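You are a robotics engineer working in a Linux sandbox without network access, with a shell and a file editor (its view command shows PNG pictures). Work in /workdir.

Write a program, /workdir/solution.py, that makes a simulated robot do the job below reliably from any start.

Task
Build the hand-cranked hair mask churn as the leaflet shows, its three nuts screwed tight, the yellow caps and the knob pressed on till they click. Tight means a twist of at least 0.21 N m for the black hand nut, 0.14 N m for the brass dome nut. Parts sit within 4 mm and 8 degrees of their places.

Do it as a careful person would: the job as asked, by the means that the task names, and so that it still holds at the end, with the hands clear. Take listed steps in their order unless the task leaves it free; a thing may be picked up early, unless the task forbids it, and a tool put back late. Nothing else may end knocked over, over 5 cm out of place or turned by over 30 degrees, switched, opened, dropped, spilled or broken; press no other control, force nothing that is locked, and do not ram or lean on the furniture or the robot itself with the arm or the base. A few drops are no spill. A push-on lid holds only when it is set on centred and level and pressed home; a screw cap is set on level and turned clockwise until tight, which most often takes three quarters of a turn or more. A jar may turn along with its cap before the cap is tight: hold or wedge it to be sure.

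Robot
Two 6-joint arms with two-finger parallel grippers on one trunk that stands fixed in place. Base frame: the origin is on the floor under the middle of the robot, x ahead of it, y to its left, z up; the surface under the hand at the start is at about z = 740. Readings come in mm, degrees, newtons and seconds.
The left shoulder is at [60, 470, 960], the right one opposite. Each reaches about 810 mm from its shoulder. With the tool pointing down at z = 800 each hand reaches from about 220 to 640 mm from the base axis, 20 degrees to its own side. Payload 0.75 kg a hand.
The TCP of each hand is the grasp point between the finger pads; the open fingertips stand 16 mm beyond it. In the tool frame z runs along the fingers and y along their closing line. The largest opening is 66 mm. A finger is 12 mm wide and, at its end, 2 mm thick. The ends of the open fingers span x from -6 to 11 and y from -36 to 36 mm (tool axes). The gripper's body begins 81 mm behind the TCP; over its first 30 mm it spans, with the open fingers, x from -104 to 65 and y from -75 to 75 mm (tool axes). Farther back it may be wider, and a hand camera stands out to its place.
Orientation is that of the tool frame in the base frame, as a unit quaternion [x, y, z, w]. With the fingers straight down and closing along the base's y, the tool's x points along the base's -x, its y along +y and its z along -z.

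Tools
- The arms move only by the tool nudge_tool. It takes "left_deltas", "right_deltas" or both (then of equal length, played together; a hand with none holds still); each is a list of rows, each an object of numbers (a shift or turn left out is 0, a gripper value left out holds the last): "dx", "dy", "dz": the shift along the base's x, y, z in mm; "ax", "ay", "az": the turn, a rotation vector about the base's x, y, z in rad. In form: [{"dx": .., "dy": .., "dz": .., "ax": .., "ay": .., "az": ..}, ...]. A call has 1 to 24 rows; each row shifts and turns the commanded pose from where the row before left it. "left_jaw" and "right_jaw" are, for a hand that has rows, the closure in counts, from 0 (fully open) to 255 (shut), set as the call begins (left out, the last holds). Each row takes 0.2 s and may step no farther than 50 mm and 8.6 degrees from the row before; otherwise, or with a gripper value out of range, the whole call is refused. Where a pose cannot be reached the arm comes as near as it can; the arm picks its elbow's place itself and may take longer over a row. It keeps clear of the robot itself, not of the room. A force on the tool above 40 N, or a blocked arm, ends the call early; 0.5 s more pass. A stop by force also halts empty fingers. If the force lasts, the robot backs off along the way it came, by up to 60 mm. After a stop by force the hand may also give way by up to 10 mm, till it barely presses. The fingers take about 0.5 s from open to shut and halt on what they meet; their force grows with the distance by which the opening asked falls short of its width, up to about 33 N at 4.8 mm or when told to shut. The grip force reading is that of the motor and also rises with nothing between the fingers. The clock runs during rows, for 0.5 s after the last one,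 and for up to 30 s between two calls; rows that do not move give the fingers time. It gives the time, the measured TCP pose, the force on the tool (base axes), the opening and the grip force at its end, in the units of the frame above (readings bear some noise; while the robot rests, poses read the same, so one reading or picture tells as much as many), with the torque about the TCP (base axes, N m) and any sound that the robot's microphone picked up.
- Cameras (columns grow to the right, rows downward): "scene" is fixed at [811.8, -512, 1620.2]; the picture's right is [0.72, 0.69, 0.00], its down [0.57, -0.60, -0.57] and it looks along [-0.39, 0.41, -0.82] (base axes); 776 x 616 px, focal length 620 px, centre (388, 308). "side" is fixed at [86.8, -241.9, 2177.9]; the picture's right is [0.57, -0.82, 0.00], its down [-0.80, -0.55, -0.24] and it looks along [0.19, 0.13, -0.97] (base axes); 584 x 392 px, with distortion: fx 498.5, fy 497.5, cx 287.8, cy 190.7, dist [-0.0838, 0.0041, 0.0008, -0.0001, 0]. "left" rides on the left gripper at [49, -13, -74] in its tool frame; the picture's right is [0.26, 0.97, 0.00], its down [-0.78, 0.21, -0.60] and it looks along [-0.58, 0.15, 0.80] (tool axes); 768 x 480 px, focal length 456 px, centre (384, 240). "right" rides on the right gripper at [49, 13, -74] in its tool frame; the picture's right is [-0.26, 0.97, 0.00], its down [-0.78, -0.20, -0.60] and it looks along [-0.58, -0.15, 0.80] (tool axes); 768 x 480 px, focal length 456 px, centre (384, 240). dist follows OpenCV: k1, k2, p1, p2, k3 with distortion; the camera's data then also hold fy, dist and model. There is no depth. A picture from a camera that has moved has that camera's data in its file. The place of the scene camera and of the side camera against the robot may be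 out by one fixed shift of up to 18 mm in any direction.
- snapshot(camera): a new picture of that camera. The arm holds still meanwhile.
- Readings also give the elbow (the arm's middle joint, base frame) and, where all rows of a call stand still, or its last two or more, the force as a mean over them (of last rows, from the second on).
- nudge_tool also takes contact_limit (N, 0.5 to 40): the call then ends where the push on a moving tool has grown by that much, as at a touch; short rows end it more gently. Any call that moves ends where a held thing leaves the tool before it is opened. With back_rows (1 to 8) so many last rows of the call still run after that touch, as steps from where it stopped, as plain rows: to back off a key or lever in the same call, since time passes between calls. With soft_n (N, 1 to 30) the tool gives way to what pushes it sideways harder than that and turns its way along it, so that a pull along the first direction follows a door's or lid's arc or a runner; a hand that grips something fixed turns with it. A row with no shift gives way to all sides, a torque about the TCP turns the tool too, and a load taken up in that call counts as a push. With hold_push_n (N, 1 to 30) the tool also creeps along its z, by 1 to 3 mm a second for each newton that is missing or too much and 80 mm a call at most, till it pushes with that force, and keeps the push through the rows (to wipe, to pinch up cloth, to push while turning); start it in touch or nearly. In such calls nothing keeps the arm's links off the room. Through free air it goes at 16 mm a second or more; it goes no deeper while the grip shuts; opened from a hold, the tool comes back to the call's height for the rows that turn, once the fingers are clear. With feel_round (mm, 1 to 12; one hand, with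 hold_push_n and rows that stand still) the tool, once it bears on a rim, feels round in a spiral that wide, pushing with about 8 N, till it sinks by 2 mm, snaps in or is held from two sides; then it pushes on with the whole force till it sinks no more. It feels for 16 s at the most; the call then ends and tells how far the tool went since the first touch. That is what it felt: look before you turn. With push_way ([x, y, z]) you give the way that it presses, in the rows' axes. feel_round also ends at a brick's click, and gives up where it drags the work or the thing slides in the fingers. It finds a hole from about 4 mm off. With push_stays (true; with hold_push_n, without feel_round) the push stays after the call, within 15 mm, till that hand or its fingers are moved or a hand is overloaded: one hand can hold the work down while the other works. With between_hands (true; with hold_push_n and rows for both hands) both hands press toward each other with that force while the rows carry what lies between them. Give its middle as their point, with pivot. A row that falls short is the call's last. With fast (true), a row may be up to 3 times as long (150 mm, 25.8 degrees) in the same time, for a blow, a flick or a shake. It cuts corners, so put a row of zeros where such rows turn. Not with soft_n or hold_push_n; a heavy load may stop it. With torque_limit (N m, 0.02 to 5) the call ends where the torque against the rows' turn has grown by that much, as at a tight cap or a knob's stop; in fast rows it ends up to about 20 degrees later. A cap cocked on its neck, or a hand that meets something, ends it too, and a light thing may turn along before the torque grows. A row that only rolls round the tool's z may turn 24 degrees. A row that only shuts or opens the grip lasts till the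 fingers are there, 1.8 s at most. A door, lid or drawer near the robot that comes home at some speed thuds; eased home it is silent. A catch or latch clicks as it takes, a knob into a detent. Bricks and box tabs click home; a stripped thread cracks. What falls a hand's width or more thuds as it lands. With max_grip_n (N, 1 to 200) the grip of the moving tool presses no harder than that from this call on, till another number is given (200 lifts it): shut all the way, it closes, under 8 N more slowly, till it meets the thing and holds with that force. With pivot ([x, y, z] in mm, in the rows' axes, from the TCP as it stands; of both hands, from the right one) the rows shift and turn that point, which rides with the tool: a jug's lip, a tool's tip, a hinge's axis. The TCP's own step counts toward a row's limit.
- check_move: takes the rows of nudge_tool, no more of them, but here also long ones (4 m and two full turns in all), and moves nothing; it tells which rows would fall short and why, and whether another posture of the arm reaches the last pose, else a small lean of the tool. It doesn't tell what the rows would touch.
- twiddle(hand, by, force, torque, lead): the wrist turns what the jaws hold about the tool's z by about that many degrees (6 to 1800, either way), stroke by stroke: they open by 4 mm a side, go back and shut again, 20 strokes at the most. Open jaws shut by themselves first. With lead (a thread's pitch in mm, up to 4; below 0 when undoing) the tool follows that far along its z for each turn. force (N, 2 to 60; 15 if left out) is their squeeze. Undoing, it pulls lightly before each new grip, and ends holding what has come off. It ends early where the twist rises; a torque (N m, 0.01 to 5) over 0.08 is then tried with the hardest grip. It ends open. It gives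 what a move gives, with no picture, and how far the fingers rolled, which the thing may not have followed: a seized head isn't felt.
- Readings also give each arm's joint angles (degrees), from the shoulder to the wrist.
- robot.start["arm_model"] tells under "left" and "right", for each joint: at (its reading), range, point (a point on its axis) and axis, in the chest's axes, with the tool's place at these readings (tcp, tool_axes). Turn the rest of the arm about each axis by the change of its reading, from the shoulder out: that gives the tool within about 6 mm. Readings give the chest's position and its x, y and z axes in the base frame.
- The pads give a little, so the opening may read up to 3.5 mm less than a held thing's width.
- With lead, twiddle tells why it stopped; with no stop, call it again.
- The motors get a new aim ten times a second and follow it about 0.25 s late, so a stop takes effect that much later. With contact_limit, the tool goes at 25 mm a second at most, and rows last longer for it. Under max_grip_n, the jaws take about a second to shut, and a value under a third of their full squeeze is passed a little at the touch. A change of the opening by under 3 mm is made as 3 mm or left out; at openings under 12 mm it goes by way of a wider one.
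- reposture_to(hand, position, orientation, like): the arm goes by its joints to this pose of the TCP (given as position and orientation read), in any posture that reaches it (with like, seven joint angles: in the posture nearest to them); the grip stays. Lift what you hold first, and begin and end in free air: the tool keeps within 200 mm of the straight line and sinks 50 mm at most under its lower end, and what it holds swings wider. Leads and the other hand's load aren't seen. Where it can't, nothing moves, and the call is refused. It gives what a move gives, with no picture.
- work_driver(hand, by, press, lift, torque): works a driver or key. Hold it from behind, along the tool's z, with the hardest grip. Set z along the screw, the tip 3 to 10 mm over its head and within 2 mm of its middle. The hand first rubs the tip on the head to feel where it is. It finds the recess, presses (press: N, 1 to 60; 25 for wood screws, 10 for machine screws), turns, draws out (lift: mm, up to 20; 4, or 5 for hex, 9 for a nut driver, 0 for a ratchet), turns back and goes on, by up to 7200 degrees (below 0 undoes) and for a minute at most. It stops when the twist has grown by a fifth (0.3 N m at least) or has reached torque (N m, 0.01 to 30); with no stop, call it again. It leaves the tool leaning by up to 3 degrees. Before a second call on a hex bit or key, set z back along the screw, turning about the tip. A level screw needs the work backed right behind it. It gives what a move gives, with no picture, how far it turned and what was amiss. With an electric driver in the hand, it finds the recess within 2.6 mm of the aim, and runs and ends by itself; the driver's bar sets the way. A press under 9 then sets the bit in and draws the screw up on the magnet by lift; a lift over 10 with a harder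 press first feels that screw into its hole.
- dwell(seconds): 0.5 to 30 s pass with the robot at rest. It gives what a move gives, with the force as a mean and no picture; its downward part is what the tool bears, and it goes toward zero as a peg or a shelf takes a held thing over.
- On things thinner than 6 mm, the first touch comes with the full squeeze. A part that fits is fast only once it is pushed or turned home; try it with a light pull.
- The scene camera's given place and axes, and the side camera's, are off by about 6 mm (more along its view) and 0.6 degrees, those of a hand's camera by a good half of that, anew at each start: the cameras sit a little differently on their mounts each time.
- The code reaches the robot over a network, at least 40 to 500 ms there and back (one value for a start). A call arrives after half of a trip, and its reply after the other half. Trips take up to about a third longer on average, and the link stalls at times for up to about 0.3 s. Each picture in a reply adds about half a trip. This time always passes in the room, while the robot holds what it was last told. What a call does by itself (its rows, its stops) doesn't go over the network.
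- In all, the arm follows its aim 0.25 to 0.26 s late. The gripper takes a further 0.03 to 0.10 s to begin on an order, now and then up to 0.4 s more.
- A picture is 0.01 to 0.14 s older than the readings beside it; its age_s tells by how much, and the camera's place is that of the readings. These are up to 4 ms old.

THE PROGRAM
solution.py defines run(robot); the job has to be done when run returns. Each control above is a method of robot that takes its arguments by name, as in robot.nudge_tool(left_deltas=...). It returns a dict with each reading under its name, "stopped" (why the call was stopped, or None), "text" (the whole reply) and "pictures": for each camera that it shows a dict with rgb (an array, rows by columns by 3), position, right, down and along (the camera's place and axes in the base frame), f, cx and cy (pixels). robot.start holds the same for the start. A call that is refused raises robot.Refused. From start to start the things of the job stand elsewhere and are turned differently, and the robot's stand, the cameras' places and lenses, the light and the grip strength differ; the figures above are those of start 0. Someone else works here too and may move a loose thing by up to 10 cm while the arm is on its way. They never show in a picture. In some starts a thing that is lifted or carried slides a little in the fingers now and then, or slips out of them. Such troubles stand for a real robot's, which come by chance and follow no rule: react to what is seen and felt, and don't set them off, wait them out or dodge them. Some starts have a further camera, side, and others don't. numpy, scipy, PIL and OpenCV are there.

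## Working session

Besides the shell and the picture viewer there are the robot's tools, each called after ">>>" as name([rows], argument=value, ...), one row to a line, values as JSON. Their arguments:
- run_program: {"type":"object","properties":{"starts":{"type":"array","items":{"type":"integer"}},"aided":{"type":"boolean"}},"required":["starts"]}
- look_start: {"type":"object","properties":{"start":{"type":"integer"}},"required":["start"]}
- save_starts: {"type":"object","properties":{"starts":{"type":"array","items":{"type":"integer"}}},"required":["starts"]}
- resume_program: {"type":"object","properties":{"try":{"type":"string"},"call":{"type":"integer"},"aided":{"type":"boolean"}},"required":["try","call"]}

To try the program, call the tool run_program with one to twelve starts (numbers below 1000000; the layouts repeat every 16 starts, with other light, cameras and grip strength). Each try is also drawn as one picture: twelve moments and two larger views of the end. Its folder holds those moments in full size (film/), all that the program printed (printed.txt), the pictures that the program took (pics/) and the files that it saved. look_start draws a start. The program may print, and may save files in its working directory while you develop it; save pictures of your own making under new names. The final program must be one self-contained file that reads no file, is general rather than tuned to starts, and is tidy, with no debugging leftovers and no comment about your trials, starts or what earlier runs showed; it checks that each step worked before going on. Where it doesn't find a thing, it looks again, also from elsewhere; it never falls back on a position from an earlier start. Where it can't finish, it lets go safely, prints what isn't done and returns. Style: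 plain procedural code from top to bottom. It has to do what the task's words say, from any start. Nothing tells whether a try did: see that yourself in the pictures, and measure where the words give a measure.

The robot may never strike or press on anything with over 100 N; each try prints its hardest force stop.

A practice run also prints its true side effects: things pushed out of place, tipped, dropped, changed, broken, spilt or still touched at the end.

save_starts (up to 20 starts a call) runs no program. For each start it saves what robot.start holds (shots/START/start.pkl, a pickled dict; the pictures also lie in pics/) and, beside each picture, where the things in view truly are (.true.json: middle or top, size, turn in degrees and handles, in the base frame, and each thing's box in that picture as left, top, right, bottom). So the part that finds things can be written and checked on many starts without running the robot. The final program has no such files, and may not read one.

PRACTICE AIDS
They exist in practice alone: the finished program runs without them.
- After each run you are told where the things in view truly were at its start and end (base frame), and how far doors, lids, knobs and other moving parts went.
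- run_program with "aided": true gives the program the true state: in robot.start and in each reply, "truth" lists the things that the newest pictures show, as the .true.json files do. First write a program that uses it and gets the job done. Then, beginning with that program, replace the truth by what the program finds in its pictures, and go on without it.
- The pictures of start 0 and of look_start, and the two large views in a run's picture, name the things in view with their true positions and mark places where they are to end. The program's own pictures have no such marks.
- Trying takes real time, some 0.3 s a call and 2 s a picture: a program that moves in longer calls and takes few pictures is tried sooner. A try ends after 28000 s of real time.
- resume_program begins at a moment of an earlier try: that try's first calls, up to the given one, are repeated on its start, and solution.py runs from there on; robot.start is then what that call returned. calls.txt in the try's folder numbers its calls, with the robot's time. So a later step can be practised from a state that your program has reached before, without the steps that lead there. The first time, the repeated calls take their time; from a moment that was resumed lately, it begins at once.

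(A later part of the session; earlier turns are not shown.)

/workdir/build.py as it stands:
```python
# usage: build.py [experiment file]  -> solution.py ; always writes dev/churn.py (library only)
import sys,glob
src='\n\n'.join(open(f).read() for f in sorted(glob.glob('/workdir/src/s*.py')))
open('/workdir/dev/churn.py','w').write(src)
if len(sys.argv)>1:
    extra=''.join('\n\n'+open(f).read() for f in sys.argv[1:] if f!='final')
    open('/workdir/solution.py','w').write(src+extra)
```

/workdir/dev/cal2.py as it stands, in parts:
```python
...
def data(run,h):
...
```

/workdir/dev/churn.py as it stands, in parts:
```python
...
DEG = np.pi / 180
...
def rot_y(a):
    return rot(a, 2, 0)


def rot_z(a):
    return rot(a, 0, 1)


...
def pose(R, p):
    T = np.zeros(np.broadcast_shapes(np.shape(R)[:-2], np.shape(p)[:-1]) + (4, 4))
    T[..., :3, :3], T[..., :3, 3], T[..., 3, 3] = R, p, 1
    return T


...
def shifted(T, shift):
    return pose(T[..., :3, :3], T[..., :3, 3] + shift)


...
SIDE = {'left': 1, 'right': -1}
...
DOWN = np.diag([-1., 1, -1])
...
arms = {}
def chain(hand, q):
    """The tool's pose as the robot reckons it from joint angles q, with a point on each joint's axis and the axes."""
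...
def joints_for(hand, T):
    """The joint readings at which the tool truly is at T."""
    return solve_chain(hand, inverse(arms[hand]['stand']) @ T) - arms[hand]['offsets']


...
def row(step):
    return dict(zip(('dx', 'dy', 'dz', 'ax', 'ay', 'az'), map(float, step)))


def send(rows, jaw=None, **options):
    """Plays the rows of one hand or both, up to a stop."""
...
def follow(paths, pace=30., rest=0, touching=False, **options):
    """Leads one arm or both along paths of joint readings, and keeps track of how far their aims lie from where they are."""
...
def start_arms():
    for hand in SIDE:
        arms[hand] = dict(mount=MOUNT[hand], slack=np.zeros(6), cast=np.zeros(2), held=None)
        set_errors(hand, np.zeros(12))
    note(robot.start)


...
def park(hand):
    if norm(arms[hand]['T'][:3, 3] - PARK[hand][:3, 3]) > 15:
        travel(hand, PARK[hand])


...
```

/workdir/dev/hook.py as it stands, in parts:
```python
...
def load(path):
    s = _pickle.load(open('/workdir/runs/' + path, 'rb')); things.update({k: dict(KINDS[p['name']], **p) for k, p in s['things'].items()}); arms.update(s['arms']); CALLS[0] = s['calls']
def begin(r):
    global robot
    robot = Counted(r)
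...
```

```bash
cd /workdir; cat src/s7*.py src/s8*.py src/s9*.py
```

```text
# ---------------------------------------------------------------- planning

def block(low, high, step=11.):
    axes = [np.linspace(a, b, int((b - a) / step) + 2) for a, b in zip(low, high)]
    points = np.stack(np.meshgrid(*axes), -1).reshape(-1, 3)
    return points[((points == low) | (points == high)).any(1)]


def wireframe(corners, step):
    return np.vstack([np.linspace(a, b, int(norm(b - a) / step) + 2) for i, a in enumerate(corners) for b in corners[:i]])


def thinned(points, cell):
    return points[np.unique(np.round(points / cell), axis=0, return_index=True)[1]]


BODY = thinned(np.vstack([block([-24, -75, -115], [24, 75, -81]), block([-35, -35, -240], [35, 35, -81]),
                          block([-104, -28, -135], [-30, 28, -84]), block([24, -25, -98], [66, 25, -70])]), 8)
CLAW = np.vstack([FINGER, thinned(wireframe(FINGER, 2), 4), thinned(wireframe(KNUCKLE, 4), 8)])
MAP_CORNER, MAP_CELL = np.array([0., -800.]), 2.
MAP = np.stack(np.meshgrid(np.arange(450), np.arange(800), indexing='ij'), -1) * MAP_CELL + MAP_CORNER
# The ribs and pegs of the mat, on which parts are laid out.
HOLDERS = kind('holders', 'mat', [solid(box(8, 58, u, 103), 0, 8) for u in (-90, 90)] +
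               [solid(circle(4, u, v), 0, 30) for u, v in ((200, 28), (275, 28), (350, 48), (350, 113))])
REACH = 588.
PARK = {hand: pose(DOWN, [290, 400 * side, 1040]) for hand, side in SIDE.items()}
# Where a kind is gripped: x, y, height of the fingertips, how far they reach past its axis, width, step of the closing direction.
HOLDS = {'base': [(x, 0, z, 6, 8, 15) for x in (105, -105) for z in (40, 70, 95, 108)],
         'pot': [(0, y, 48, 10, 3, 15) for y in (52.5, -52.5)],
         'bar': [(x, 0, 22, 9, 6, 15) for x in (20, -20)],
         'paddle': [(0, 0, 62, 8, 12, 15)],
         'sleeve': [(0, 0, 58, 10, 20, 15)],
         'bridge': [(x, 0, -2, 6, 50, 180) for x in (-5, -15, 5, 15)],
         'nut': [(0, 0, z, 5, 28, 15) for z in (3, 6)],
         'collar': [(0, 0, z, 3, 24, 15) for z in (1, 3)],
         'bush': [(0, 0, z, 3, 28, 15) for z in (7, 9)],
         'gear': [(0, 0, z, 4, 47, 36) for z in (2, 4)],
         'cap': [(0, 0, z, 5, 18, 15) for z in (2, 4)],
         'big gear': [(0, 0, 16, 8, 24, 15)],
         'crank': [(0, 0, z, 4, 32, 15) for z in (1, 3)],
         'knob': [(0, 0, 12, 6, 22, 15)],
         'dome nut': [(0, 0, z, 6, 24, 15) for z in (3, 6)]}


def grasps(name, tilts=np.arange(-35, 101, 5)):
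    """The tool's poses in a part's frame at which it can be gripped, and a cost for each. A tilt above 0 lowers the camera."""
    found, costs = [], []
    for x, y, low, past, _, step in HOLDS[name]:
        yaws = np.arange(0, 360, step) + 90 * (name == 'gear')
        tilt, yaw = (a.ravel() * DEG for a in np.meshgrid(tilts, yaws))
        R = rot_y(-tilt) @ DOWN
        centre = np.outer(low + past * np.cos(tilt) + 5 * np.abs(np.sin(tilt)), UP) + [0, y, 0]
        found.append(pose(rot_z(yaw), [x, 0, 0]) @ pose(R, centre - R @ [3, 0, 15.5 - past]))
        costs.append(np.abs(tilt / DEG - 12) / 30 + .5 * (low > HOLDS[name][0][2]) + np.abs(x - HOLDS[name][0][0]) / 30 * (name == 'bridge'))
    return np.vstack(found), np.concatenate(costs)


def opening(name):
    return min(max(HOLDS[name][0][4] + 12, 18), 59)


def cells(points):
    index = np.round((points[..., :2] - MAP_CORNER) / MAP_CELL).astype(int)
    return np.clip(index[..., 0], 0, MAP.shape[0] - 1), np.clip(index[..., 1], 0, MAP.shape[1] - 1)


def heights(parts):
    """A map of the heights of the table, the leaflet, the wall and some parts."""
    if 'mat' not in things:
        return np.full(MAP.shape[:2], MAT + 122, np.float32)
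    x, y = np.moveaxis(MAP - things['mat']['T'][:2, 3], -1, 0)
    H = np.where((x > 260) | (x < -230), TABLE + 50, floor(MAP))
    H = np.where((x > 195) & (np.abs(y) < 270), TABLE + 30 + 1.3 * (x - 195), H)
    H = np.float32(np.where(y < -622, 2000, H))
    shapes = []
    for part in (*parts, dict(HOLDERS, T=things['mat']['T'])):
        for s in part['solids'] * (part['name'] != 'mat'):
            rim = s['rod'] if 'rod' in s else [np.r_[p, z] for p in s['outline']['p'][::2] for z in (s['z0'], s['z1'])]
            points = apply(part['T'], np.array(rim))
            shapes.append((points[:, 2].max(), points, 'rod' in s or any(hole.get('r', 0) > 30 for hole in s['holes'])))
    drawn = np.zeros_like(H)
    for top, points, hollow in sorted(shapes, key=lambda shape: shape[0]):
        hull = cv2.convexHull(np.int32((points[:, 1::-1] - MAP_CORNER[::-1]) / MAP_CELL * 16))
        if hollow:
            cv2.polylines(drawn, [hull], True, top, 1, shift=4)
        else:
            cv2.fillConvexPoly(drawn, hull, top, shift=4)
    return np.maximum(H, drawn)


def grown(H, margin):
    size = 2 * round(margin / MAP_CELL) + 1
    return cv2.dilate(H, cv2.getStructuringElement(cv2.MORPH_ELLIPSE, (size, size)))


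def headroom(H, T, points):
    """For each pose, how far the lowest of some points that ride with it lies above a map of heights."""
    W = apply(T, points)
    return (W[..., 2] - H[cells(W)]).min(-1)


def strain(hand, T):
    """How awkward tool poses are for an arm; infinite where it cannot take them."""
    q = joints_for(hand, T) / DEG
    wrist = norm(apply(inverse(arms[hand]['stand']) @ T, [0, 0, -HAND]) - SHOULDER[hand])
    able = ((wrist < REACH) & (wrist > 230) & (q[..., 1] < 67) & (q[..., 2] < 160) & (np.abs(q[..., 3]) < 115) & (q[..., 4] > 18) &
            (q[..., 4] < 118) & (np.abs(q[..., 5]) < 160))
    cost = ((np.maximum(wrist - 535, 0) / 35) ** 2 + (q[..., 3] / 70) ** 2 + (q[..., 5] / 110) ** 2 +
            (np.maximum(45 - q[..., 4], 0) / 20) ** 2)
    return np.where(able, cost, np.inf)


def grip_costs(hand, T, part, others, rise):
    """What it costs to grip a part among others with the tool at each of the poses T, and to go up from there by rise."""
    cost = np.maximum(strain(hand, T), strain(hand, shifted(T, UP * rise)) - 1.5)
    able = np.flatnonzero(np.isfinite(cost))
    fingers = np.vstack(finger_corners(CLAW, opening(part['name'])))
    around, every = heights(others), heights([*others, part])
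    for H, points, least, penalty in ((grown(every, 2), fingers, 0, np.inf), (grown(every, 8), BODY, 5, np.inf),
                                      (grown(around, 5), fingers, -.1, 1.), (grown(around, 16), BODY, 14, .7)):
        for batch in np.array_split(able, len(able) // 400 + 1):
            cost[batch] += np.where(headroom(H, T[batch], points) < least, penalty, 0)
        able = able[np.isfinite(cost[able])]
    return cost


def apart(key):
    return [part for name, part in things.items() if name != key]


def turned(T, period):
    """The poses that look like T for a part with this period."""
    return T @ pose(rot_z(np.arange(0, 360, period or 15) * DEG), np.zeros(3))


def plan_grip(key, start, goals, rise, hands=SIDE, tilts=np.arange(-35, 101, 5)):
    """The cost, hand and grasp that best take a part from its pose start to one of some goals, and that goal."""
    part, best = things[key], (np.inf,)
    G, own = grasps(part['name'], tilts)
    for hand in hands:
        cost = own + grip_costs(hand, start @ G, dict(part, T=start), apart(key), 50)
        able = np.flatnonzero(np.isfinite(cost))
        if len(able):
            T = (goals[:, None] @ G[able]).reshape(-1, 4, 4)
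            total = cost[able] + 1.5 * grip_costs(hand, T, dict(part, T=goals[0]), apart(key), rise).reshape(len(goals), -1)
            i, j = np.unravel_index(total.argmin(), total.shape)
            best = min(best, (total[i, j], hand, G[able[j]], goals[i]), key=lambda plan: plan[0])
    return best


def travel(hand, T, jaw=None):
    """Takes a hand, with what it holds, to a pose by the lowest way that clears everything."""
    arm = arms[hand]
    points = np.vstack([BODY, *finger_corners(CLAW[::3], max(arm['width'], jaw or 0))])
    if arm['held']:
        points = np.vstack([points, apply(arm['grip'], things[arm['held']]['skin'])])
    H = grown(heights(apart(arm['held'])), 14)
    ways = []
    for up, down, via in np.ndindex(5, 5, 2):
        ends = shifted(arm['T'], UP * up * 35), shifted(T, UP * down * 35)
        middle = [shifted(PARK[hand], [70, -200 * SIDE[hand], 0])] * via
        q = joints_for(hand, np.array([ends[0], *middle, ends[1]]))
        if (up == 0 or np.isfinite(strain(hand, ends[0]))) and (down == 0 or np.isfinite(strain(hand, ends[1]))):
            ways.append((up + down + 4 * via, up, down, ends, q))
    best = (-np.inf,)
    for _, up, down, ends, q in sorted(ways, key=lambda way: way[0]):
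        samples = np.vstack([np.linspace(a, b, int(np.abs(b - a).max() / (2.5 * DEG)) + 2) for a, b in zip(q, q[1:])])
        room = headroom(H, np.array([tool_at(hand, sample) for sample in samples]), points).min()
        best = max(best, (room, up, down, ends, q), key=lambda way: way[0])
        if room > 18:
            break
    room, up, down, ends, q = best
    if room < 0:
        raise Trouble(f'the {hand} hand has no clear way')
    path = straight(hand, arm['T'], ends[0]) * (up > 0) + list(q[1:]) + straight(hand, ends[1], T) * (down > 0)
    if follow({hand: path}, pace=24 if arm['held'] else 36, rest=1, jaw=jaw)['stopped']:
        raise Trouble(f'the {hand} hand was stopped on its way')


def park(hand):
    if norm(arms[hand]['T'][:3, 3] - PARK[hand][:3, 3]) > 15:
        travel(hand, PARK[hand])


def other(hand):
    return 'left' if hand == 'right' else 'right'


def sighting(hand, point, yaw, distance):
    """The pose, as upright as the arm's reach allows, from which a hand's camera sees a point."""
    outwards = unit(np.r_[point[:2] - SHOULDER[hand][:2], 0])
    R = np.array([turn(np.cross(outwards, UP) * tilt * DEG) for tilt in range(0, 60, 5)]) @ rot_z(-SIDE[hand] * yaw * DEG) @ DOWN
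    T = pose(R, point - R @ apply(MOUNT[hand], distance * unit(np.array([0, -.2, 1]))))
    able = np.flatnonzero(strain(hand, T) < 4)
    return T[able[0]] if len(able) else None
# ---------------------------------------------------------------- looking round

# Points to look at, for the left hand and mirrored for the right, each with the tool's yaw in degrees.
SURVEY = ((330, 430, 15), (330, 270, 15), (330, 100, 15), (450, 20, -20), (500, 0, 100), (560, 120, 50), (570, 280, 15),
          (570, 440, 15), (440, 360, -50), (430, 230, 110))


def views_of(hand, sights, distance):
    views = []
    for point, yaw in sights:
        T = sighting(hand, point, yaw, distance)
        if T is not None:
            travel(hand, T, jaw=66)
            views.append(look(hand))
    return views


def survey():
    """Looks the table over with both hands, calibrates them and finds the parts."""
    views = []
    for hand in SIDE:
        park(hand)
    for hand, side in SIDE.items():
        own = views_of(hand, [(np.array([x, y * side, MAT]), yaw) for x, y, yaw in SURVEY], 320)
        park(hand)
        measure_mount(hand, own)
        for view in own:
            aim_view(view)
            mask_fingers(view, 66)
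        measure_cast(hand, own)
        views += own
    things['mat'] = find_mat(views)
    for names in (('base', 'bridge'), ('pot', 'bar', 'big gear', 'sleeve'), ('knob', 'bush', 'cap', 'dome nut', 'nut', 'gear')):
        find_all(views, names)
        calibrate(views, [part for part in things.values() if lean(part['T']) < DEG], (6, 5, 4, 3, 2, 2, 1.5))
    find_all(views, ('crank', 'paddle', 'collar'))
    for hand, arm in arms.items():
        arm['T'] = tool_at(hand, arm['q'])


# ---------------------------------------------------------------- handling

CLOSE = (9, 7, 5, 3, 2, 1.5)


def backed(T, distance):
    return shifted(T, -distance * T[:3, 2])


def arrive(hand, T, within, tries=3, **options):
    """Goes to a pose, and again while the readings put the tool farther from it than the bounds along x, y and z."""
    for _ in range(tries):
        reply = go(hand, T, **options)
        if reply['stopped'] or (np.abs(arms[hand]['T'][:3, 3] - T[:3, 3]) < within).all():
            break
    return reply


def seen(view, key):
    """Fits a loose part to a close view; tells whether it still is about where it was."""
    part, others = things[key], apart(key)
    give = .01 + .04 * (lean(part['T']) > DEG)
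    fits = [refined([view], guess, others, [3, 3, .5, give, give, .05], CLOSE) for guess in (part, glide([view], part, others, 6)[1])]
    best = max(fits, key=lambda guess: guess['share'])
    if best['share'] > .35:
        things[key] = best
    return best['share'] > .35


def pick(key, hand, grasp):
    arm, name = arms[hand], things[key]['name']
    park(other(hand))
    travel(hand, backed(things[key]['T'] @ grasp, 60), jaw=66)
    before = things[key]['T']
    if not seen(look(hand), key):
        raise Trouble(f'the {key} is not where it was')
    T = things[key]['T'] @ grasp
    go(hand, backed(T, 25), jaw=opening(name))
    arrive(hand, T, [2, 2, 1.3], pace=10)
    set_jaw(hand, 0)
    if abs(arm['width'] + 2 - HOLDS[name][0][4]) > 4:
        raise Trouble(f'the {key} is not between the fingers')
    grip = inverse(arm['T']) @ things[key]['T']
    centre = apply(grip, grasp[:3, 3])
    arm.update(held=key, grip=shifted(grip, [0, -centre[1], 0]))
    go(hand, shifted(arm['T'], UP * 50), pace=12)


def check_grip(view):
    """Fits the held part to a view of its hand."""
    arm = arms[view['hand']]
    part = dict(things[arm['held']], T=arm['grip'])
    own = dict(view, T=arm['mount'])
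    motion, share, count, _ = fit([own], [part], np.array([3., 0, 10]), [1.5, .5, 1.5, .02, .04, .03], reaches=CLOSE)
    arm['grip'] = motion @ arm['grip']
    things[arm['held']]['T'] = view['tool'] @ arm['grip']
    return share


def check_churn(view):
    """Fits the parts that are in place, as one, to a view."""
    keys = [key for key, part in things.items() if part.get('placed')]
    motion, share, count, _ = fit([view], [things[key] for key in keys], middle(things['base']), [2, 2, .7, .002, .002, .015],
                                  [part for key, part in things.items() if key not in keys], reaches=CLOSE)
    for key in keys:
        things[key] = moved(things[key], motion)
    return share


def release(hand, rise):
    arm = arms[hand]
    key = arm['held']
    things[key]['T'] = arm['T'] @ arm['grip']
    set_jaw(hand, opening(things[key]['name']))
    arm['held'] = None
    go(hand, shifted(arm['T'], UP * rise), pace=15)
# ---------------------------------------------------------------- moving the churn within reach

STUD_TOPS, AXLE_TOP = [(-105, 0, 120), (105, 0, 120)], (-45, 0, 169)


def stretch(T, points):
    """For poses of the base, the longest way from the nearer shoulder to the wrist of an upright hand over one of some points."""
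    wrists = apply(T, np.array(points) + [0, 0, HAND + 20])
    return np.minimum(*(norm(wrists - shoulder) for shoulder in SHOULDER.values())).max(-1)


def between(A, B, share):
    return twist(share * untwist(B @ inverse(A), A[:3, 3]), A[:3, 3]) @ A


def base_site(points):
    """The pose to which the base can be slid, clear of the loose parts, that brings some of its points best within reach."""
    T = things['base']['T']
    loose = [part for part in things.values() if not part.get('placed')]
    H = np.maximum(grown(heights(loose), 6), grown(heights([part for part in loose if part['name'] == 'bridge']) * 1, 6))
    if not things['bridge'].get('placed'):
        bridge = things['bridge']
        H = np.maximum(H, heights([dict(bridge, solids=[solid(box(130, 82), 0, 8)])]))
    rim = np.c_[things['base']['solids'][0]['outline']['p'], np.zeros(len(things['base']['solids'][0]['outline']['p']))]
    askew = wrap(heading(T) - heading(things['mat']['T']), np.pi)
    x, y, share = (a.ravel() for a in np.meshgrid(np.arange(-120, 30, 3.), np.arange(-135, 136, 3.), [0, .5, 1]))
    moves = np.c_[x, y, -share * askew]

    def along(moves, t):
        return pose(rot_z(heading(T) + t * moves[:, 2]), T[:3, 3] + t * moves * [1, 1, 0])

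    cost = np.maximum(stretch(along(moves, 1), points), 565) + .03 * norm(moves[:, :2]) + 20 * np.abs(askew) * (1 - share)
    moves = moves[np.argsort(cost)]
    at_start = (H[cells(apply(T, rim))] > MAT + 1).sum()
    for batch in np.array_split(moves, len(moves) // 500):
        for t in (1, .8, .6, .4, .2):
            batch = batch[(H[cells(apply(along(batch, t), rim))] > MAT + 1).sum(1) <= at_start * (1.2 - t) * 1.25]
        if len(batch):
            return along(batch, 1)[0]
    return T


def move_churn(motion):
    for key, part in things.items():
        if part.get('placed'):
            things[key] = moved(part, motion)


def slide_base(goal):
    """Slides the base with both hands, which grip the studs or the nuts on them."""
    start, grips = things['base']['T'], {}
    for hand, side in SIDE.items():
        stud = max(apply(start, STUD_TOPS), key=lambda point: side * point[1])
        key = next((key for key in ('nut', 'nut 2') if things[key].get('placed') and norm(middle(things[key]) - stud) < 20), 'base')
        G, own = grasps(things[key]['name'], np.arange(-10, 46, 5))
        T = things[key]['T'] @ G
        cost = own + np.where(norm(T[:, :2, 3] - stud[:2]) < 30, 0, np.inf) + grip_costs(hand, T, things[key], apart(key), 40)
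        move_churn(goal @ inverse(start))
        cost += grip_costs(hand, things[key]['T'] @ G, things[key], apart(key), 40)
        move_churn(start @ inverse(goal))
        if not np.isfinite(cost.min()):
            raise Trouble('the base cannot be gripped')
        grips[hand] = key, G[cost.argmin()]
    for hand, (key, grasp) in grips.items():
        travel(hand, backed(things[key]['T'] @ grasp, 60), jaw=66)
        check_churn(look(hand))
    for hand, (key, grasp) in grips.items():
        go(hand, backed(things[key]['T'] @ grasp, 25), jaw=opening(things[key]['name']))
        arrive(hand, things[key]['T'] @ grasp, 2, pace=10)
    send({hand: [row([0])] for hand in SIDE}, jaw=0)
    start, tools = things['base']['T'], {hand: arms[hand]['T'] for hand in SIDE}
    count = int(norm(apply(goal, STUD_TOPS) - apply(start, STUD_TOPS)).max() / 4) + 2
    aims, lag = [between(start, goal, k / count) for k in range(count + 1)], dict(left=0, right=0)
    for _ in range(3):
        follow({hand: [joints_for(hand, shifted(T @ inverse(start) @ tools[hand], 6 * UP + lag[hand])) for T in aims] for hand in SIDE},
               touching=True, rest=2)
        miss = {hand: ((goal @ inverse(start) @ tools[hand])[:3, 3] - arms[hand]['T'][:3, 3]) * [1, 1, 0] for hand in SIDE}
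        if max(map(norm, miss.values())) < 2.5:
            break
        aims, lag = [goal], {hand: lag[hand] + .8 * miss[hand] for hand in SIDE}
    follow({hand: [joints_for(hand, pose(arms[hand]['T'][:3, :3], [*arms[hand]['T'][:2, 3], tools[hand][2, 3]]))] for hand in SIDE}, rest=1)
    was, now = (np.array([T[:3, 3] * [1, 1, 0] for T in poses]) for poses in (tools.values(), [arms[hand]['T'] for hand in SIDE]))
    angle = np.arctan2(*(now[0] - now[1])[1::-1]) - np.arctan2(*(was[0] - was[1])[1::-1])
    move_churn(twist(np.r_[(now - was).mean(0), UP * angle], was.mean(0)))
    for hand, (key, _) in grips.items():
        set_jaw(hand, opening(things[key]['name']) + 6)
    for hand in SIDE:
        go(hand, shifted(arms[hand]['T'], UP * 30))
        go(hand, backed(arms[hand]['T'], 40), jaw=66)
        check_churn(look(hand))
```

```bash
cd /workdir; cat dev/hook.py dev/xput.py dev/x15.py dev/x16.py dev/l.sh dev/v.py dev/t_plan.py; sed -n 1,80p dev/lib.py
```

```text
import pickle as _pickle, time as _time
from PIL import Image as _Image
np.set_printoptions(linewidth=220, suppress=True, precision=1)
LOG = []
TAG = ['']
CALLS = [0]
LAST = {}
TRUTH, TRUTH_AT = [], [0]
def log(*a):
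    with open('log.txt', 'a') as f: print(CALLS[0], *a, file=f)
def say(*a):
    log(*a); print(CALLS[0], *a)
class Counted:
    def __init__(self, r): self.r, self.start, self.Refused = r, r.start, r.Refused
    def __getattr__(self, name):
        def call(**kw):
            rep = getattr(self.r, name)(**kw); CALLS[0] += 1
            if rep.get('truth'): TRUTH[:] = rep['truth'] if isinstance(rep['truth'], list) else rep['truth']['things']; TRUTH_AT[0] = CALLS[0]
            if name != 'snapshot':
                LAST.update(rep)
                hs = [h for h in SIDE if h + '_deltas' in kw or kw.get('hand') == h] or list(SIDE)
                opts = {k: (len(v) if k.endswith('deltas') else v) for k, v in kw.items()}
                extra = [l for l in rep['text'].split('\n') if not l.startswith(('left_', 'right_', 'chest', 'clock', 'left joints', 'right joints'))]
                log(' ', name, opts, f"t={rep['clock']:.0f}", *[f"{h[0]} p={np.array(rep[h + '_position'])} F={np.array(rep[h + '_contact_force'])} w={rep[h + '_width']} g={rep[h + '_grasp_force']}" for h in hs], rep['stopped'] or '', ' '.join(extra)[:600])
            return rep
        return call
_make_view = make_view
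def make_view(hand, picture):
    v = _make_view(hand, picture); a = arms[hand]; v['n'] = len(LOG); v['call'] = CALLS[0]
    LOG.append(dict(hand=hand, read=a['q'].copy(), width=a['width'], tag=TAG[0], errors=a['errors'].copy(), mount=a['mount'].copy(), slack=a['slack'].copy(), call=CALLS[0], state=state()))
    _pickle.dump(LOG, open('looks.pkl', 'wb'))
    return v
def state():
    return dict(things={k: {a: (b.copy() if a == 'T' else b) for a, b in p.items() if a == 'name' or a not in KINDS[p['name']]} for k, p in things.items()}, arms={h: dict(a) for h, a in arms.items()}, calls=CALLS[0])
def save(tag):
    _pickle.dump(state(), open(f"state_{tag.replace(' ', '_')}.pkl", 'wb')); say('saved', tag, f"t={LAST.get('clock', 0):.0f}")
def load(path):
    s = _pickle.load(open('/workdir/runs/' + path, 'rb')); things.update({k: dict(KINDS[p['name']], **p) for k, p in s['things'].items()}); arms.update(s['arms']); CALLS[0] = s['calls']
def begin(r):
    global robot
    robot = Counted(r)
def show(v, tag, keys=None):
    im = ((np.clip(v['image'], 0, 255) / 255.) ** .7 * 255).astype(np.uint8); ps = [p for p in things.values()]
    for k, p in things.items():
        if k != 'mat' and (keys is None or k in keys):
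            for u in outline(v, p, ps)['uv'][::2]: cv2.circle(im, tuple(np.round(u * 8).astype(int)), 5, (255, 0, 255), -1, cv2.LINE_AA, 3)
    cv2.putText(im, f"{v['call']} {tag}", (5, 20), 0, .6, (255, 255, 0), 2)
    _Image.fromarray(im).save(f"v{v['call']:04d}.jpg", quality=88)
def rel(A, B):
    """A against B: shift and turn in degrees"""
    return f"{A[:3, 3] - B[:3, 3]} {turn_vector(A[:3, :3] @ B[:3, :3].T) / DEG}"
_seen = seen
def seen(view, key):
    T = things[key]['T']; ok = _seen(view, key); log('seen', key, ok, round(things[key].get('share', 0), 2), rel(things[key]['T'], T)); show(view, 'seen ' + key); return ok
_check_grip = check_grip
def check_grip(view):
    G = arms[view['hand']]['grip']; s = _check_grip(view); log('grip', np.round(s, 2), rel(arms[view['hand']]['grip'], G)); show(view, 'grip'); return s
_check_churn = check_churn
def check_churn(view):
    T = things['base']['T']; s = _check_churn(view); log('churn', np.round(s, 2), rel(things['base']['T'], T)); show(view, 'churn'); return s

TRUE_NAME = {'base': 'churn base', 'pot': 'enamel pot', 'bar': 'pivot bar', 'paddle': 'wire paddle', 'sleeve': 'black sleeve', 'bush': 'brass bush', 'gear': 'small gear', 'bridge': 'green bridge', 'collar': 'steel collar', 'big gear': 'big gear', 'crank': 'crank arm', 'cap': 'yellow shaft cap'}
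TRUE_BASE = []
def truly(key):
    """true middle of a part in the true base's frame, beside my estimate in my base's frame"""
    b = [t for t in TRUTH if t['name'] == 'churn base']
    if b: TRUE_BASE[:] = b
    p = things[key]; mine = inverse(things['base']['T']) @ p['T']; m = apply(mine, p['middle'])
    text = f"mine {m} yaw {heading(mine) / DEG:.1f} tilt {lean(mine) / DEG:.1f}"
    if not TRUE_BASE: return text
    b = TRUE_BASE[0]; B = inverse(at(b['centre'][0], b['centre'][1], 748, (b['yaw'] + 180) * DEG))
    ts = [t for t in TRUTH if TRUE_NAME.get(p['name'], p['name'].split()[-1]) in t['name']]
    if not ts: return text
    t = min(ts, key=lambda t: norm(apply(B, t['centre']) - m))
    return text + f" true {apply(B, t['centre'])} yaw {wrap(t['yaw'] - b['yaw'], 360):.1f} tilt {t.get('tilt')} z {np.array(t.get('foot_top_z', [0, 0])) - 748}"
def goal_of(host,x,z,yaw=0): return things[host]['T']@at(x,0,z,yaw*DEG)
def refit(view,key,spread=(1.5,1.5,.5,.01,.01,.03)):
    T=things[key]['T']; things[key]=refined([view],things[key],apart(key),spread,CLOSE); log('refit',key,round(things[key]['share'],2),rel(things[key]['T'],T)); show(view,'refit '+key)
def offset(hand,goal):
    return apply(inverse(goal),(arms[hand]['T']@arms[hand]['grip'])[:3,3])
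def tool_for(hand,goal,h):
    arm=arms[hand]; P=goal@at(0,0,h)
    if things[arm['held']]['period'] in (0,45):
        P=P@at(0,0,0,heading(inverse(P)@arm['plan']@arm['grip']))
    return P@inverse(arm['grip'])
def fetch(key,goal,entry,tilts=np.arange(-35,101,5),hands=SIDE):
    p=things[key]; cost,hand,G,g=plan_grip(key,p['T'],turned(goal,p['period']),entry+25,tilts=tilts,hands=hands)
    say('plan',key,hand,round(cost,1),'tilt',round(np.degrees(np.arctan2(np.hypot(G[0,2],G[1,2]),-G[2,2]))))
    pick(key,hand,G); arms[hand]['plan']=g@G
    return hand,round(heading(inverse(goal)@g)/DEG)
def push(hand,force,**kw):
    rep=send({hand:[row([0])]*kw.pop('rows',2)},hold_push_n=force,push_way=[0,0,-1],**kw); return rep
def relax(hand):
    send({hand:[row([0])]*3},soft_n=1); arms[hand]['slack']=np.zeros(6)
def put(hand,host,x,z,yaw,entry,mode='soft'):
    arm=arms[hand]; key=arm['held']; goal=lambda: goal_of(host,x,z,yaw)
    travel(hand,tool_for(hand,goal(),entry+28)); v=look(hand); check_grip(v); check_churn(v)
    if host!='base': refit(v,host)
    go(hand,tool_for(hand,goal(),entry+8),pace=8); v=look(hand); check_grip(v); check_churn(v)
    say(key,'above',offset(hand,goal())-[0,0,entry]); log(truly(key)); save(key+' above')
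    push(hand,4); say(key,'touch',offset(hand,goal())-[0,0,entry],arm['force'])
    if offset(hand,goal())[2]>max(entry-4,3):
        push(hand,8,soft_n=1,rows=6); say(key,'soft',offset(hand,goal())-[0,0,entry],arm['force'])
    if offset(hand,goal())[2]>max(entry-4,3):
        push(hand,8,feel_round=4); say(key,'felt',offset(hand,goal())-[0,0,entry],arm['force'])
    if offset(hand,goal())[2]>3: push(hand,6,soft_n=1)
    say(key,'seated',offset(hand,goal()),arm['force']); v=look(hand); check_grip(v); log(truly(key))
def leave(hand,rise):
    key=arms[hand]['held']; relax(hand); release(hand,rise); things[key]['placed']=True
    go(hand,backed(arms[hand]['T'],30),jaw=66); v=look(hand); check_churn(v); refit(v,key,(2,2,1,.02,.02,.05)); say(key,truly(key)); save(key)
def step(key,host,x,z,entry,yaw=0,rise=30,**kw):
    hand,turn_=fetch(key,goal_of(host,x,z,yaw),entry,**kw); put(hand,host,x,z,yaw+turn_,entry); leave(hand,rise)
def run(r):
    begin(r); start_arms(); TAG[0]='survey'; survey(); TAG[0]=''
    say({k:round(p.get('score',0),2) for k,p in things.items()}); save('survey')
    base=things['base']; base['placed']=True
    G,own=grasps('base'); grip={}
    for h in SIDE:
        T=base['T']@G; c=own+grip_costs(h,T,base,apart('base'),50); i=c.argmin(); grip[h]=G[i]; say(h,c[i],G[i][:3,3],G[i][:3,2])
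        travel(h,backed(T[i],60),jaw=66); check_churn(look(h)); T=things['base']['T']@G[i]
        go(h,backed(T,25),jaw=opening('base')); arrive(h,T,[2,2,2],pace=10); set_jaw(h,0)
    save('gripped')
    B=things['base']['T']; goal=shifted(B,[-25,-45,0]); start={h:arms[h]['T'] for h in SIDE}
    for a,b in ((0,.5),(.5,1)):
        follow({h:[joints_for(h,shifted(start[h],np.array([-25,-45,0])*t)) for t in np.linspace(a,b,9)[1:]] for h in SIDE},touching=True,rest=2)
        say([ (arms[h]['T'][:3,3]-start[h][:3,3],arms[h]['force']) for h in SIDE])
    things['base']['T']=shifted(B,np.mean([arms[h]['T'][:3,3]-start[h][:3,3] for h in SIDE],0))
    for h in SIDE: set_jaw(h,30)
    for h in SIDE: go(h,backed(arms[h]['T'],80),jaw=66); check_churn(look(h))
    for h in SIDE: park(h)
    save('dragged')
def run(r):
    begin(r); load('015_start1/state_pot.pkl'); note(r.start)
    look('left'); say([ (t['name'],t['centre'],t.get('tilt'),t.get('foot_top_z')) for t in TRUTH if 'pot' in t['name'] or 'base' in t['name']], [t['name'] for t in TRUTH])
    step('bar','base',25,23,5,rise=60)
    step('paddle','bar',-20,11,29,rise=45)
    step('paddle 2','bar',20,11,29,rise=45)
sed -E 's/nudge_tool //; s/_deltas//g; s/\x27//g; s/ +/ /g' /workdir/runs/$1*/log.txt | awk -v a=${2:-0} -v b=${3:-99999} '$1>=a && $1<=b' | cut -c1-${4:-230}
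# usage: v.py run [call numbers or a-b] : sheet of overlays
import sys,glob; from PIL import Image; import numpy as np
d=glob.glob(f'/workdir/runs/{sys.argv[1]}*')[0]; fs=sorted(glob.glob(d+'/v*.jpg')); num=lambda f:int(f[-8:-4]); out=[]
for a in sys.argv[2:]:
    lo,hi=(map(int,a.split('-')) if '-' in a else (int(a),int(a))); out+=[f for f in fs if lo<=num(f)<=hi]
out=out or fs; cols=1 if len(out)==1 else 2 if len(out)<=4 else 3; w=768 if cols<3 else 600
ims=[np.array(Image.open(f).resize((w,w*5//8),Image.LANCZOS)) for f in out[:12]]; ims+=[ims[0]*0]*(-len(ims)%cols)
Image.fromarray(np.vstack([np.hstack(ims[i:i+cols]) for i in range(0,len(ims),cols)])).save('/tmp/a.png')
from lib import *
import time
PL=[('pot',25,16,15),('bar',25,19,75),('paddle',5,30,70),('paddle 2',45,30,70),('sleeve',-105,16,110),('sleeve 2',105,16,110),('bridge',0,98,45),('nut',-105,106,30),('nut 2',105,106,30),('collar',-45,106,75),('bush',5,99.5,45),('bush 2',45,99.5,45),
 ('gear',5,114,35),('gear 2',45,114,35),('cap',5,126,25),('cap 2',45,126,25),('big gear',-45,114,70),('crank',-45,148,35),('dome nut',-45,158,25),('knob',-45,158,30)]
for i in sys.argv[1:]:
    r=surveys()[int(i)]; load_found(r); m=things['mat']['T']; flip=heading(things['base']['T'])<0
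    B=things['base']['T']=at(m[0,3]+2,25 if flip else -25,748,(-90 if flip else 90)*DEG); s=''; t0=time.time()
    for key,u,z,rise in PL:
        p=things[key]; goal=B@at(u,45*(key=='knob'),z,90*DEG*(key in('crank','gear')))
        tilts=[0] if 'nut' in key else np.arange(-35,101,5)
        b=plan_grip(key,p['T'],turned(goal,p['period']),rise,tilts=np.array(tilts))
        if np.isfinite(b[0]):
            G=b[2]; s+=f" {key}:{b[1][0].upper()}{np.degrees(np.arctan2(-G[2,0],-G[2,2])):.0f}({b[0]:.1f})"; p['T']=b[3]
        else: s+=f' {key}:---'; p['T']=goal
    print(start_of(r),round(time.time()-t0),s,flush=True)
import sys,pickle,json,glob; sys.path.insert(0,'/workdir/dev')
import churn as C
from churn import *
from PIL import Image
np.set_printoptions(linewidth=200,suppress=True,precision=2)
def reset():
    for h in SIDE: arms[h]=dict(mount=MOUNT[h],slack=np.zeros(6),held=None,width=66); set_errors(h,np.zeros(12))
reset()
def looks(run):
    """records of a run made with hook.py, each with its picture"""
    d=glob.glob(f'/workdir/runs/{run}*')[0] if not run.startswith('/') else run
    L=pickle.load(open(d+'/looks.pkl','rb')); fs=sorted((f for f in glob.glob(d+'/pics/*.png') if f.endswith(('left.png','right.png')) and not f.split('/')[-1].startswith('000_')),key=lambda f:int(f.split('/')[-1].split('_')[0]))
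    for l,f in zip(L,fs): l['file']=f
    return L
def old(run):
    out=[]
    for s in pickle.load(open(f'/workdir/runs/{run}/shots.pkl','rb')):
        h=s['cam']; p=s['pic']; u,_,vt=np.linalg.svd(np.transpose([p['right'],p['down'],p['along']]))
        out.append(dict(hand=h,read=solve_chain(h,pose(u@vt,p['position'])@inverse(MOUNT[h])),width=s['r'][h+'_width'],tag=s['tag'],rgb=p['rgb']))
    return out
def view_of(l,logged=False):
    h=l['hand']; a=arms[h]
    if logged: set_errors(h,l['errors']); a['mount']=l['mount']
    a['width']=l['width']; note_reading(h,chain(h,l['read'])[0])
    rgb=l['rgb'] if 'rgb' in l else np.array(Image.open(l['file']).convert('RGB'))
    v=make_view(h,dict(rgb=rgb,f=455.9,cx=384,cy=240)); v['rgb']=rgb; v['tag']=l['tag']; return v
def draw(v,items,gain=.7,scale=1,crop=None,dot=True):
    im=((v['rgb']/255.)**gain*255).astype(np.uint8); im=cv2.resize(im,None,fx=scale,fy=scale,interpolation=cv2.INTER_CUBIC); pts=[]
    for part in items:
        uv=outline(v,part,items)['uv']; pts.append(uv)
        for u in uv: cv2.circle(im,tuple(np.round(((u+.5)*scale-.5)*8).astype(int)),4,(255,0,255),-1,cv2.LINE_AA,3)
    if crop:
        uv=pts[0] if len(pts[0]) else np.array([[384,240.]]); c=((uv.min(0)+uv.max(0))/2*scale).astype(int); im=np.pad(im,((crop,crop),(crop,crop),(0,0)))[c[1]+crop//2:c[1]+crop//2+crop,c[0]+crop//2:c[0]+crop//2+crop]
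    return np.ascontiguousarray(im)
def grid(ims,cols,out='/tmp/a.png'):
    ims=list(ims); ims+=[ims[0]*0]*(-len(ims)%cols); Image.fromarray(np.vstack([np.hstack(ims[i:i+cols]) for i in range(0,len(ims),cols)])).save(out)
def truth(start): return json.load(open(f'/workdir/shots/{start%16}/pics/000_scene.true.json'))['things']
def dims_step(build,par,obs,free,reach=1.5,prior=.7,eps=.1,par0=None,spread=(3,3,3,.05,.05,.05)):
    """one Gauss-Newton step on dimensions; obs: list of [view, T, others]; each view's pose is free"""
    keys=list(free); sh=kind('x','',build(par)); alt=[kind('x','',build({**par,k:par[k]+eps})) for k in keys]; H=np.eye(len(keys))/prior**2; g=np.zeros(len(keys)); qs=[]
    if par0: g-=np.array([par[k]-par0[k] for k in keys])/prior**2
    for o in obs:
        v,T=o[0],o[1]; others=o[2] if len(o)>2 else ()
        m,q,n,_=fit([v],[dict(sh,T=T)],T[:3,3],spread,others,reaches=(reach,reach)); o[1]=T=m@T; qs.append(q)
        L=outline(v,dict(sh,T=T),others)
        if len(L['uv'])<20: continue
        d,s=seek(v,L,reach); A=sensitivity(v,L,T[:3,3]); B=[]
        for a in alt:
            M=outline(v,dict(a,T=T),others); D=norm(L['points'][:,None]-M['points'][None])+5*(L['solid'][:,None]!=M['solid'][None])+2*(1-L['n']@M['n'].T); j=D.argmin(1); ok=D[np.arange(len(j)),j]<1.2
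            b=((M['uv'][j]-L['uv'])*unit(L['n']+M['n'][j])).sum(1)/eps; B.append(np.where(ok,b,0))
        B=np.array(B).T; w=s*(1+L['contour'])/(1+(d/(.5*reach))**2)**2/(2*reach**2)
        Haa=A.T@(A*w[:,None])+np.diag(np.array(spread,float)**-2); Hab=A.T@(B*w[:,None]); K=np.linalg.solve(Haa,Hab)
        H+=B.T@(B*w[:,None])-Hab.T@K; g+=B.T@(w*d)-K.T@(A.T@(w*d))
    x=np.linalg.solve(H,g); sd=np.sqrt(np.diag(np.linalg.inv(H)))
    for k,a in zip(keys,x): par[k]=round(float(par[k]+np.clip(a,-.6,.6)),3)
    return np.array(qs),dict(zip(keys,sd.round(2)))

import os
NAME={'churn base':'base','enamel pot':'pot','pivot bar':'bar','wire paddle':'paddle','black sleeve':'sleeve','brass bush':'bush','small gear':'gear','green bridge':'bridge','steel collar':'collar','big gear':'big gear','crank arm':'crank','yellow shaft cap':'cap'}
def surveys(): return sorted(glob.glob('/workdir/runs/012_*')+glob.glob('/workdir/runs/013_*'),key=lambda r:int(r.split('start')[1])%16)
def start_of(r): return int(r.split('start')[1])
def true_parts(start,flat=True):
    out=[]
    for t in truth(start):
        k=KINDS[NAME[t['name']]]
        if t['tilt']>0.5 and flat: continue
        R=rot_z((t['yaw']+180*(k['name'] in('base','bridge')))*DEG); c=np.array(t['centre']); p=c-R@k['middle']; p[2]=t['foot_top_z'][0]; out.append(dict(k,T=pose(R,p),tilt=t['tilt'],centre=c))
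    s=[t for t in truth(start) if t['name']=='black sleeve'][0]['centre']
    return [dict(KINDS['mat'],T=at(s[0]+48,s[1]-350,748,np.pi/2),tilt=0)]+out
def load_survey(r,tags=('survey',)):
    reset(); L=[l for l in looks(r) if l['tag'] in tags]; V=[view_of(l) for l in L]
    for h in SIDE: measure_mount(h,[v for v in V if v['hand']==h and v['tag']=='survey'])
    return [view_of(l) for l in L]
def load_found(r,skip=()):
    V=load_survey(r); things.clear()
    for h,c in pickle.load(open(r+'/cal.pkl','rb')).items(): arms[h].update(c); set_errors(h,c['errors'])
    for v in V: aim_view(v)
    for k,(n,T) in pickle.load(open(r+'/found.pkl','rb')).items():
        if n not in skip: things[k]=dict(KINDS[n],T=T)
    return V
```

```bash
cd /workdir; ls start0 start0/pics pics runs shots | head -80
```

```text
pics:

runs:
002_start0
003_start0
004_start0
005_start0
006_start0
006_start16
007_start16
008_start1
008_start3
009_start1
010_start1
010_start2
011_start4
012_start100
012_start101
012_start102
012_start103
012_start104
012_start105
012_start106
012_start107
012_start96
012_start97
012_start98
012_start99
013_start1108
013_start2109
013_start3118
013_start4127
014_start1
015_start1
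016_start1

shots:
0
1
10
11
12
13
14
15
2
3
4
5
6
7
8
9

start0:
pics

start0/pics:
000_left.json
000_left.png
000_right.json
000_right.png
000_scene.json
000_scene.png
000_side.json
000_side.png
```

View /workdir/start0/pics/000_scene.png

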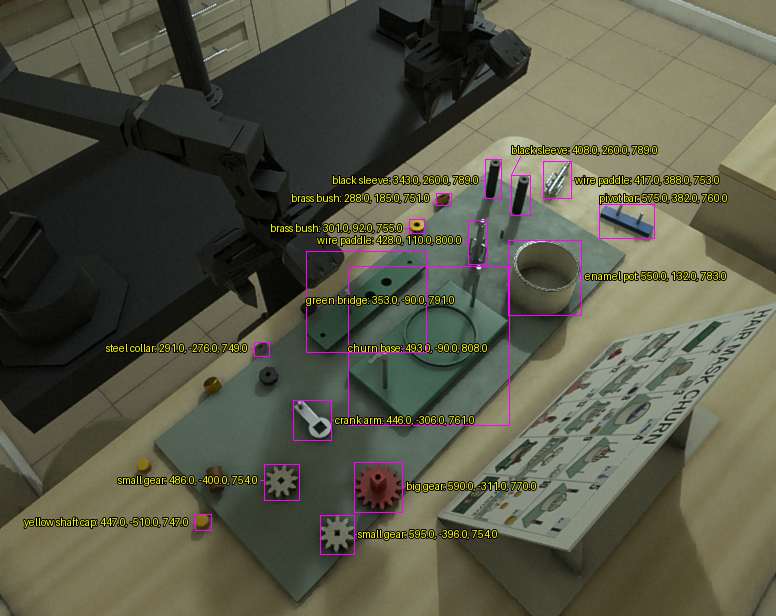

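```bash
cd /workdir; ls runs/016_start1 runs/016_start1/film | head -80; python3 -c "
import json
d=json.load(open('shots/1/pics/000_scene.true.json'))
for t in d['things']: print(t)
print([k for k in d if k!='things'])
"
```

```text
runs/016_start1:
calls.txt
film
film.png
log.txt
looks.pkl
pics
printed.txt
solution.py
state_bar.pkl
state_bar_above.pkl
state_paddle.pkl
state_paddle_2.pkl
state_paddle_2_above.pkl
state_paddle_above.pkl
v0097.jpg
v0104.jpg
v0106.jpg
v0110.jpg
v0115.jpg
v0117.jpg
v0123.jpg
v0125.jpg
v0129.jpg
v0134.jpg
v0136.jpg
v0143.jpg
v0145.jpg
v0149.jpg
v0154.jpg

runs/016_start1/film:
00_93s.png
01_111s.png
02_117s.png
03_130s.png
04_147s.png
05_157s.png
06_175s.png
07_184s.png
08_212s.png
09_238s.png
10_251s.png
11_277s.png
{'name': 'churn base', 'centre': [493.0, 10.0, 808.0], 'size': [250.0, 130.0, 120.0], 'yaw': -90.0, 'tilt': 0, 'foot_top_z': [748.0, 868.0], 'box': [195, 196, 326, 364]}
{'name': 'enamel pot', 'centre': [550.0, 232.0, 783.0], 'size': [108.0, 108.0, 70.0], 'yaw': -90.0, 'tilt': 0, 'foot_top_z': [748.0, 818.0], 'box': [215, 357, 313, 464]}
{'name': 'pivot bar', 'centre': [435.0, 402.0, 768.0], 'size': [99.0, 24.0, 40.0], 'yaw': -178.0, 'tilt': 0, 'foot_top_z': [748.0, 788.0], 'box': [371, 473, 457, 529]}
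{'name': 'wire paddle', 'centre': [447.0, 187.0, 800.0], 'size': [37.0, 37.0, 103.0], 'yaw': -49.0, 'tilt': 0, 'foot_top_z': [748.0, 851.0], 'box': [318, 318, 345, 380]}
{'name': 'black sleeve', 'centre': [408.0, 360.0, 789.0], 'size': [20.0, 19.0, 82.0], 'yaw': -90.0, 'tilt': 0, 'foot_top_z': [748.0, 830.0], 'box': [410, 416, 430, 472]}
{'name': 'brass bush', 'centre': [369.0, 225.0, 755.0], 'size': [28.0, 27.0, 15.0], 'yaw': 34.0, 'tilt': 0, 'foot_top_z': [748.0, 763.0], 'box': [388, 359, 409, 380]}
{'name': 'small gear', 'centre': [587.0, -359.0, 754.0], 'size': [47.0, 45.0, 12.0], 'yaw': 159.0, 'tilt': 0, 'foot_top_z': [748.0, 760.0], 'box': [132, 176, 161, 196]}
{'name': 'wire paddle', 'centre': [615.0, 427.0, 792.0], 'size': [37.0, 37.0, 103.0], 'yaw': -40.0, 'tilt': 0, 'foot_top_z': [740.0, 843.0], 'box': [246, 545, 285, 609]}
{'name': 'black sleeve', 'centre': [343.0, 360.0, 789.0], 'size': [20.0, 19.0, 82.0], 'yaw': -90.0, 'tilt': 0, 'foot_top_z': [748.0, 830.0], 'box': [458, 396, 481, 452]}
{'name': 'brass bush', 'centre': [417.0, 298.0, 755.0], 'size': [28.0, 27.0, 15.0], 'yaw': 119.0, 'tilt': 0, 'foot_top_z': [748.0, 763.0], 'box': [378, 412, 401, 435]}
{'name': 'small gear', 'centre': [457.0, -399.0, 752.0], 'size': [47.0, 45.0, 12.0], 'yaw': -47.0, 'tilt': 15, 'foot_top_z': [738.0, 766.0], 'box': [199, 152, 225, 166]}
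{'name': 'green bridge', 'centre': [353.0, 10.0, 791.0], 'size': [240.0, 50.0, 71.0], 'yaw': -90.0, 'tilt': 0, 'foot_top_z': [756.0, 827.0], 'box': [304, 216, 395, 326]}
{'name': 'steel collar', 'centre': [484.0, -195.0, 752.0], 'size': [24.0, 23.0, 8.0], 'yaw': 77.0, 'tilt': 0, 'foot_top_z': [748.0, 756.0], 'box': [220, 216, 235, 228]}
{'name': 'big gear', 'centre': [583.0, -204.0, 770.0], 'size': [66.0, 67.0, 44.0], 'yaw': 151.0, 'tilt': 0, 'foot_top_z': [748.0, 792.0], 'box': [145, 212, 188, 249]}
{'name': 'crank arm', 'centre': [403.0, -195.0, 761.0], 'size': [70.0, 31.0, 26.0], 'yaw': -90.0, 'tilt': 0, 'foot_top_z': [748.0, 774.0], 'box': [263, 190, 287, 223]}
{'name': 'yellow shaft cap', 'centre': [324.0, -403.0, 749.0], 'size': [18.0, 18.0, 14.0], 'yaw': -4.0, 'tilt': 90, 'foot_top_z': [736.0, 762.0], 'box': [274, 138, 285, 148]}
['time_s']
```

```bash
cd /workdir; cat > dev/x17.py <<'E'
def run(r):
    begin(r); start_arms(); rng=np.random.default_rng(1); data=[]
    P={h:pose(rot_z(-s*50*DEG)@rot_y(-15*DEG)@DOWN,[440,130*s,940]) for h,s in SIDE.items()}
    for h in SIDE: park(h)
    follow({h:[joints_for(h,P[h])] for h in SIDE},rest=1)
    aim={h:chain(h,arms[h]['q'])[0] for h in SIDE}
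    for k in range(110):
        rows={}; size=[1.5,4,10,25][rng.integers(4)]; n=[1,3][k%2]; rest=[0,0,2][k%3]
        for h in SIDE:
            d=rng.normal(size=3)*size*.6-(aim[h][:3,3]-P[h][:3,3])*min(size/30,.7)
            d=np.clip(d,-27,27); aim[h]=shifted(aim[h],d); rows[h]=[row(d/n)]*n+[row([0])]*rest
        rep=send(rows)
        data.append({h:dict(aim=aim[h],q=arms[h]['q'],F=rep[h+'_contact_force'],M=rep[h+'_moment'],n=n,rest=rest,size=size,stopped=rep['stopped']) for h in SIDE})
    _pickle.dump(data,open('servo.pkl','wb'))
E
python3 build.py dev/hook.py dev/x17.py
```

```text
(no output)
```

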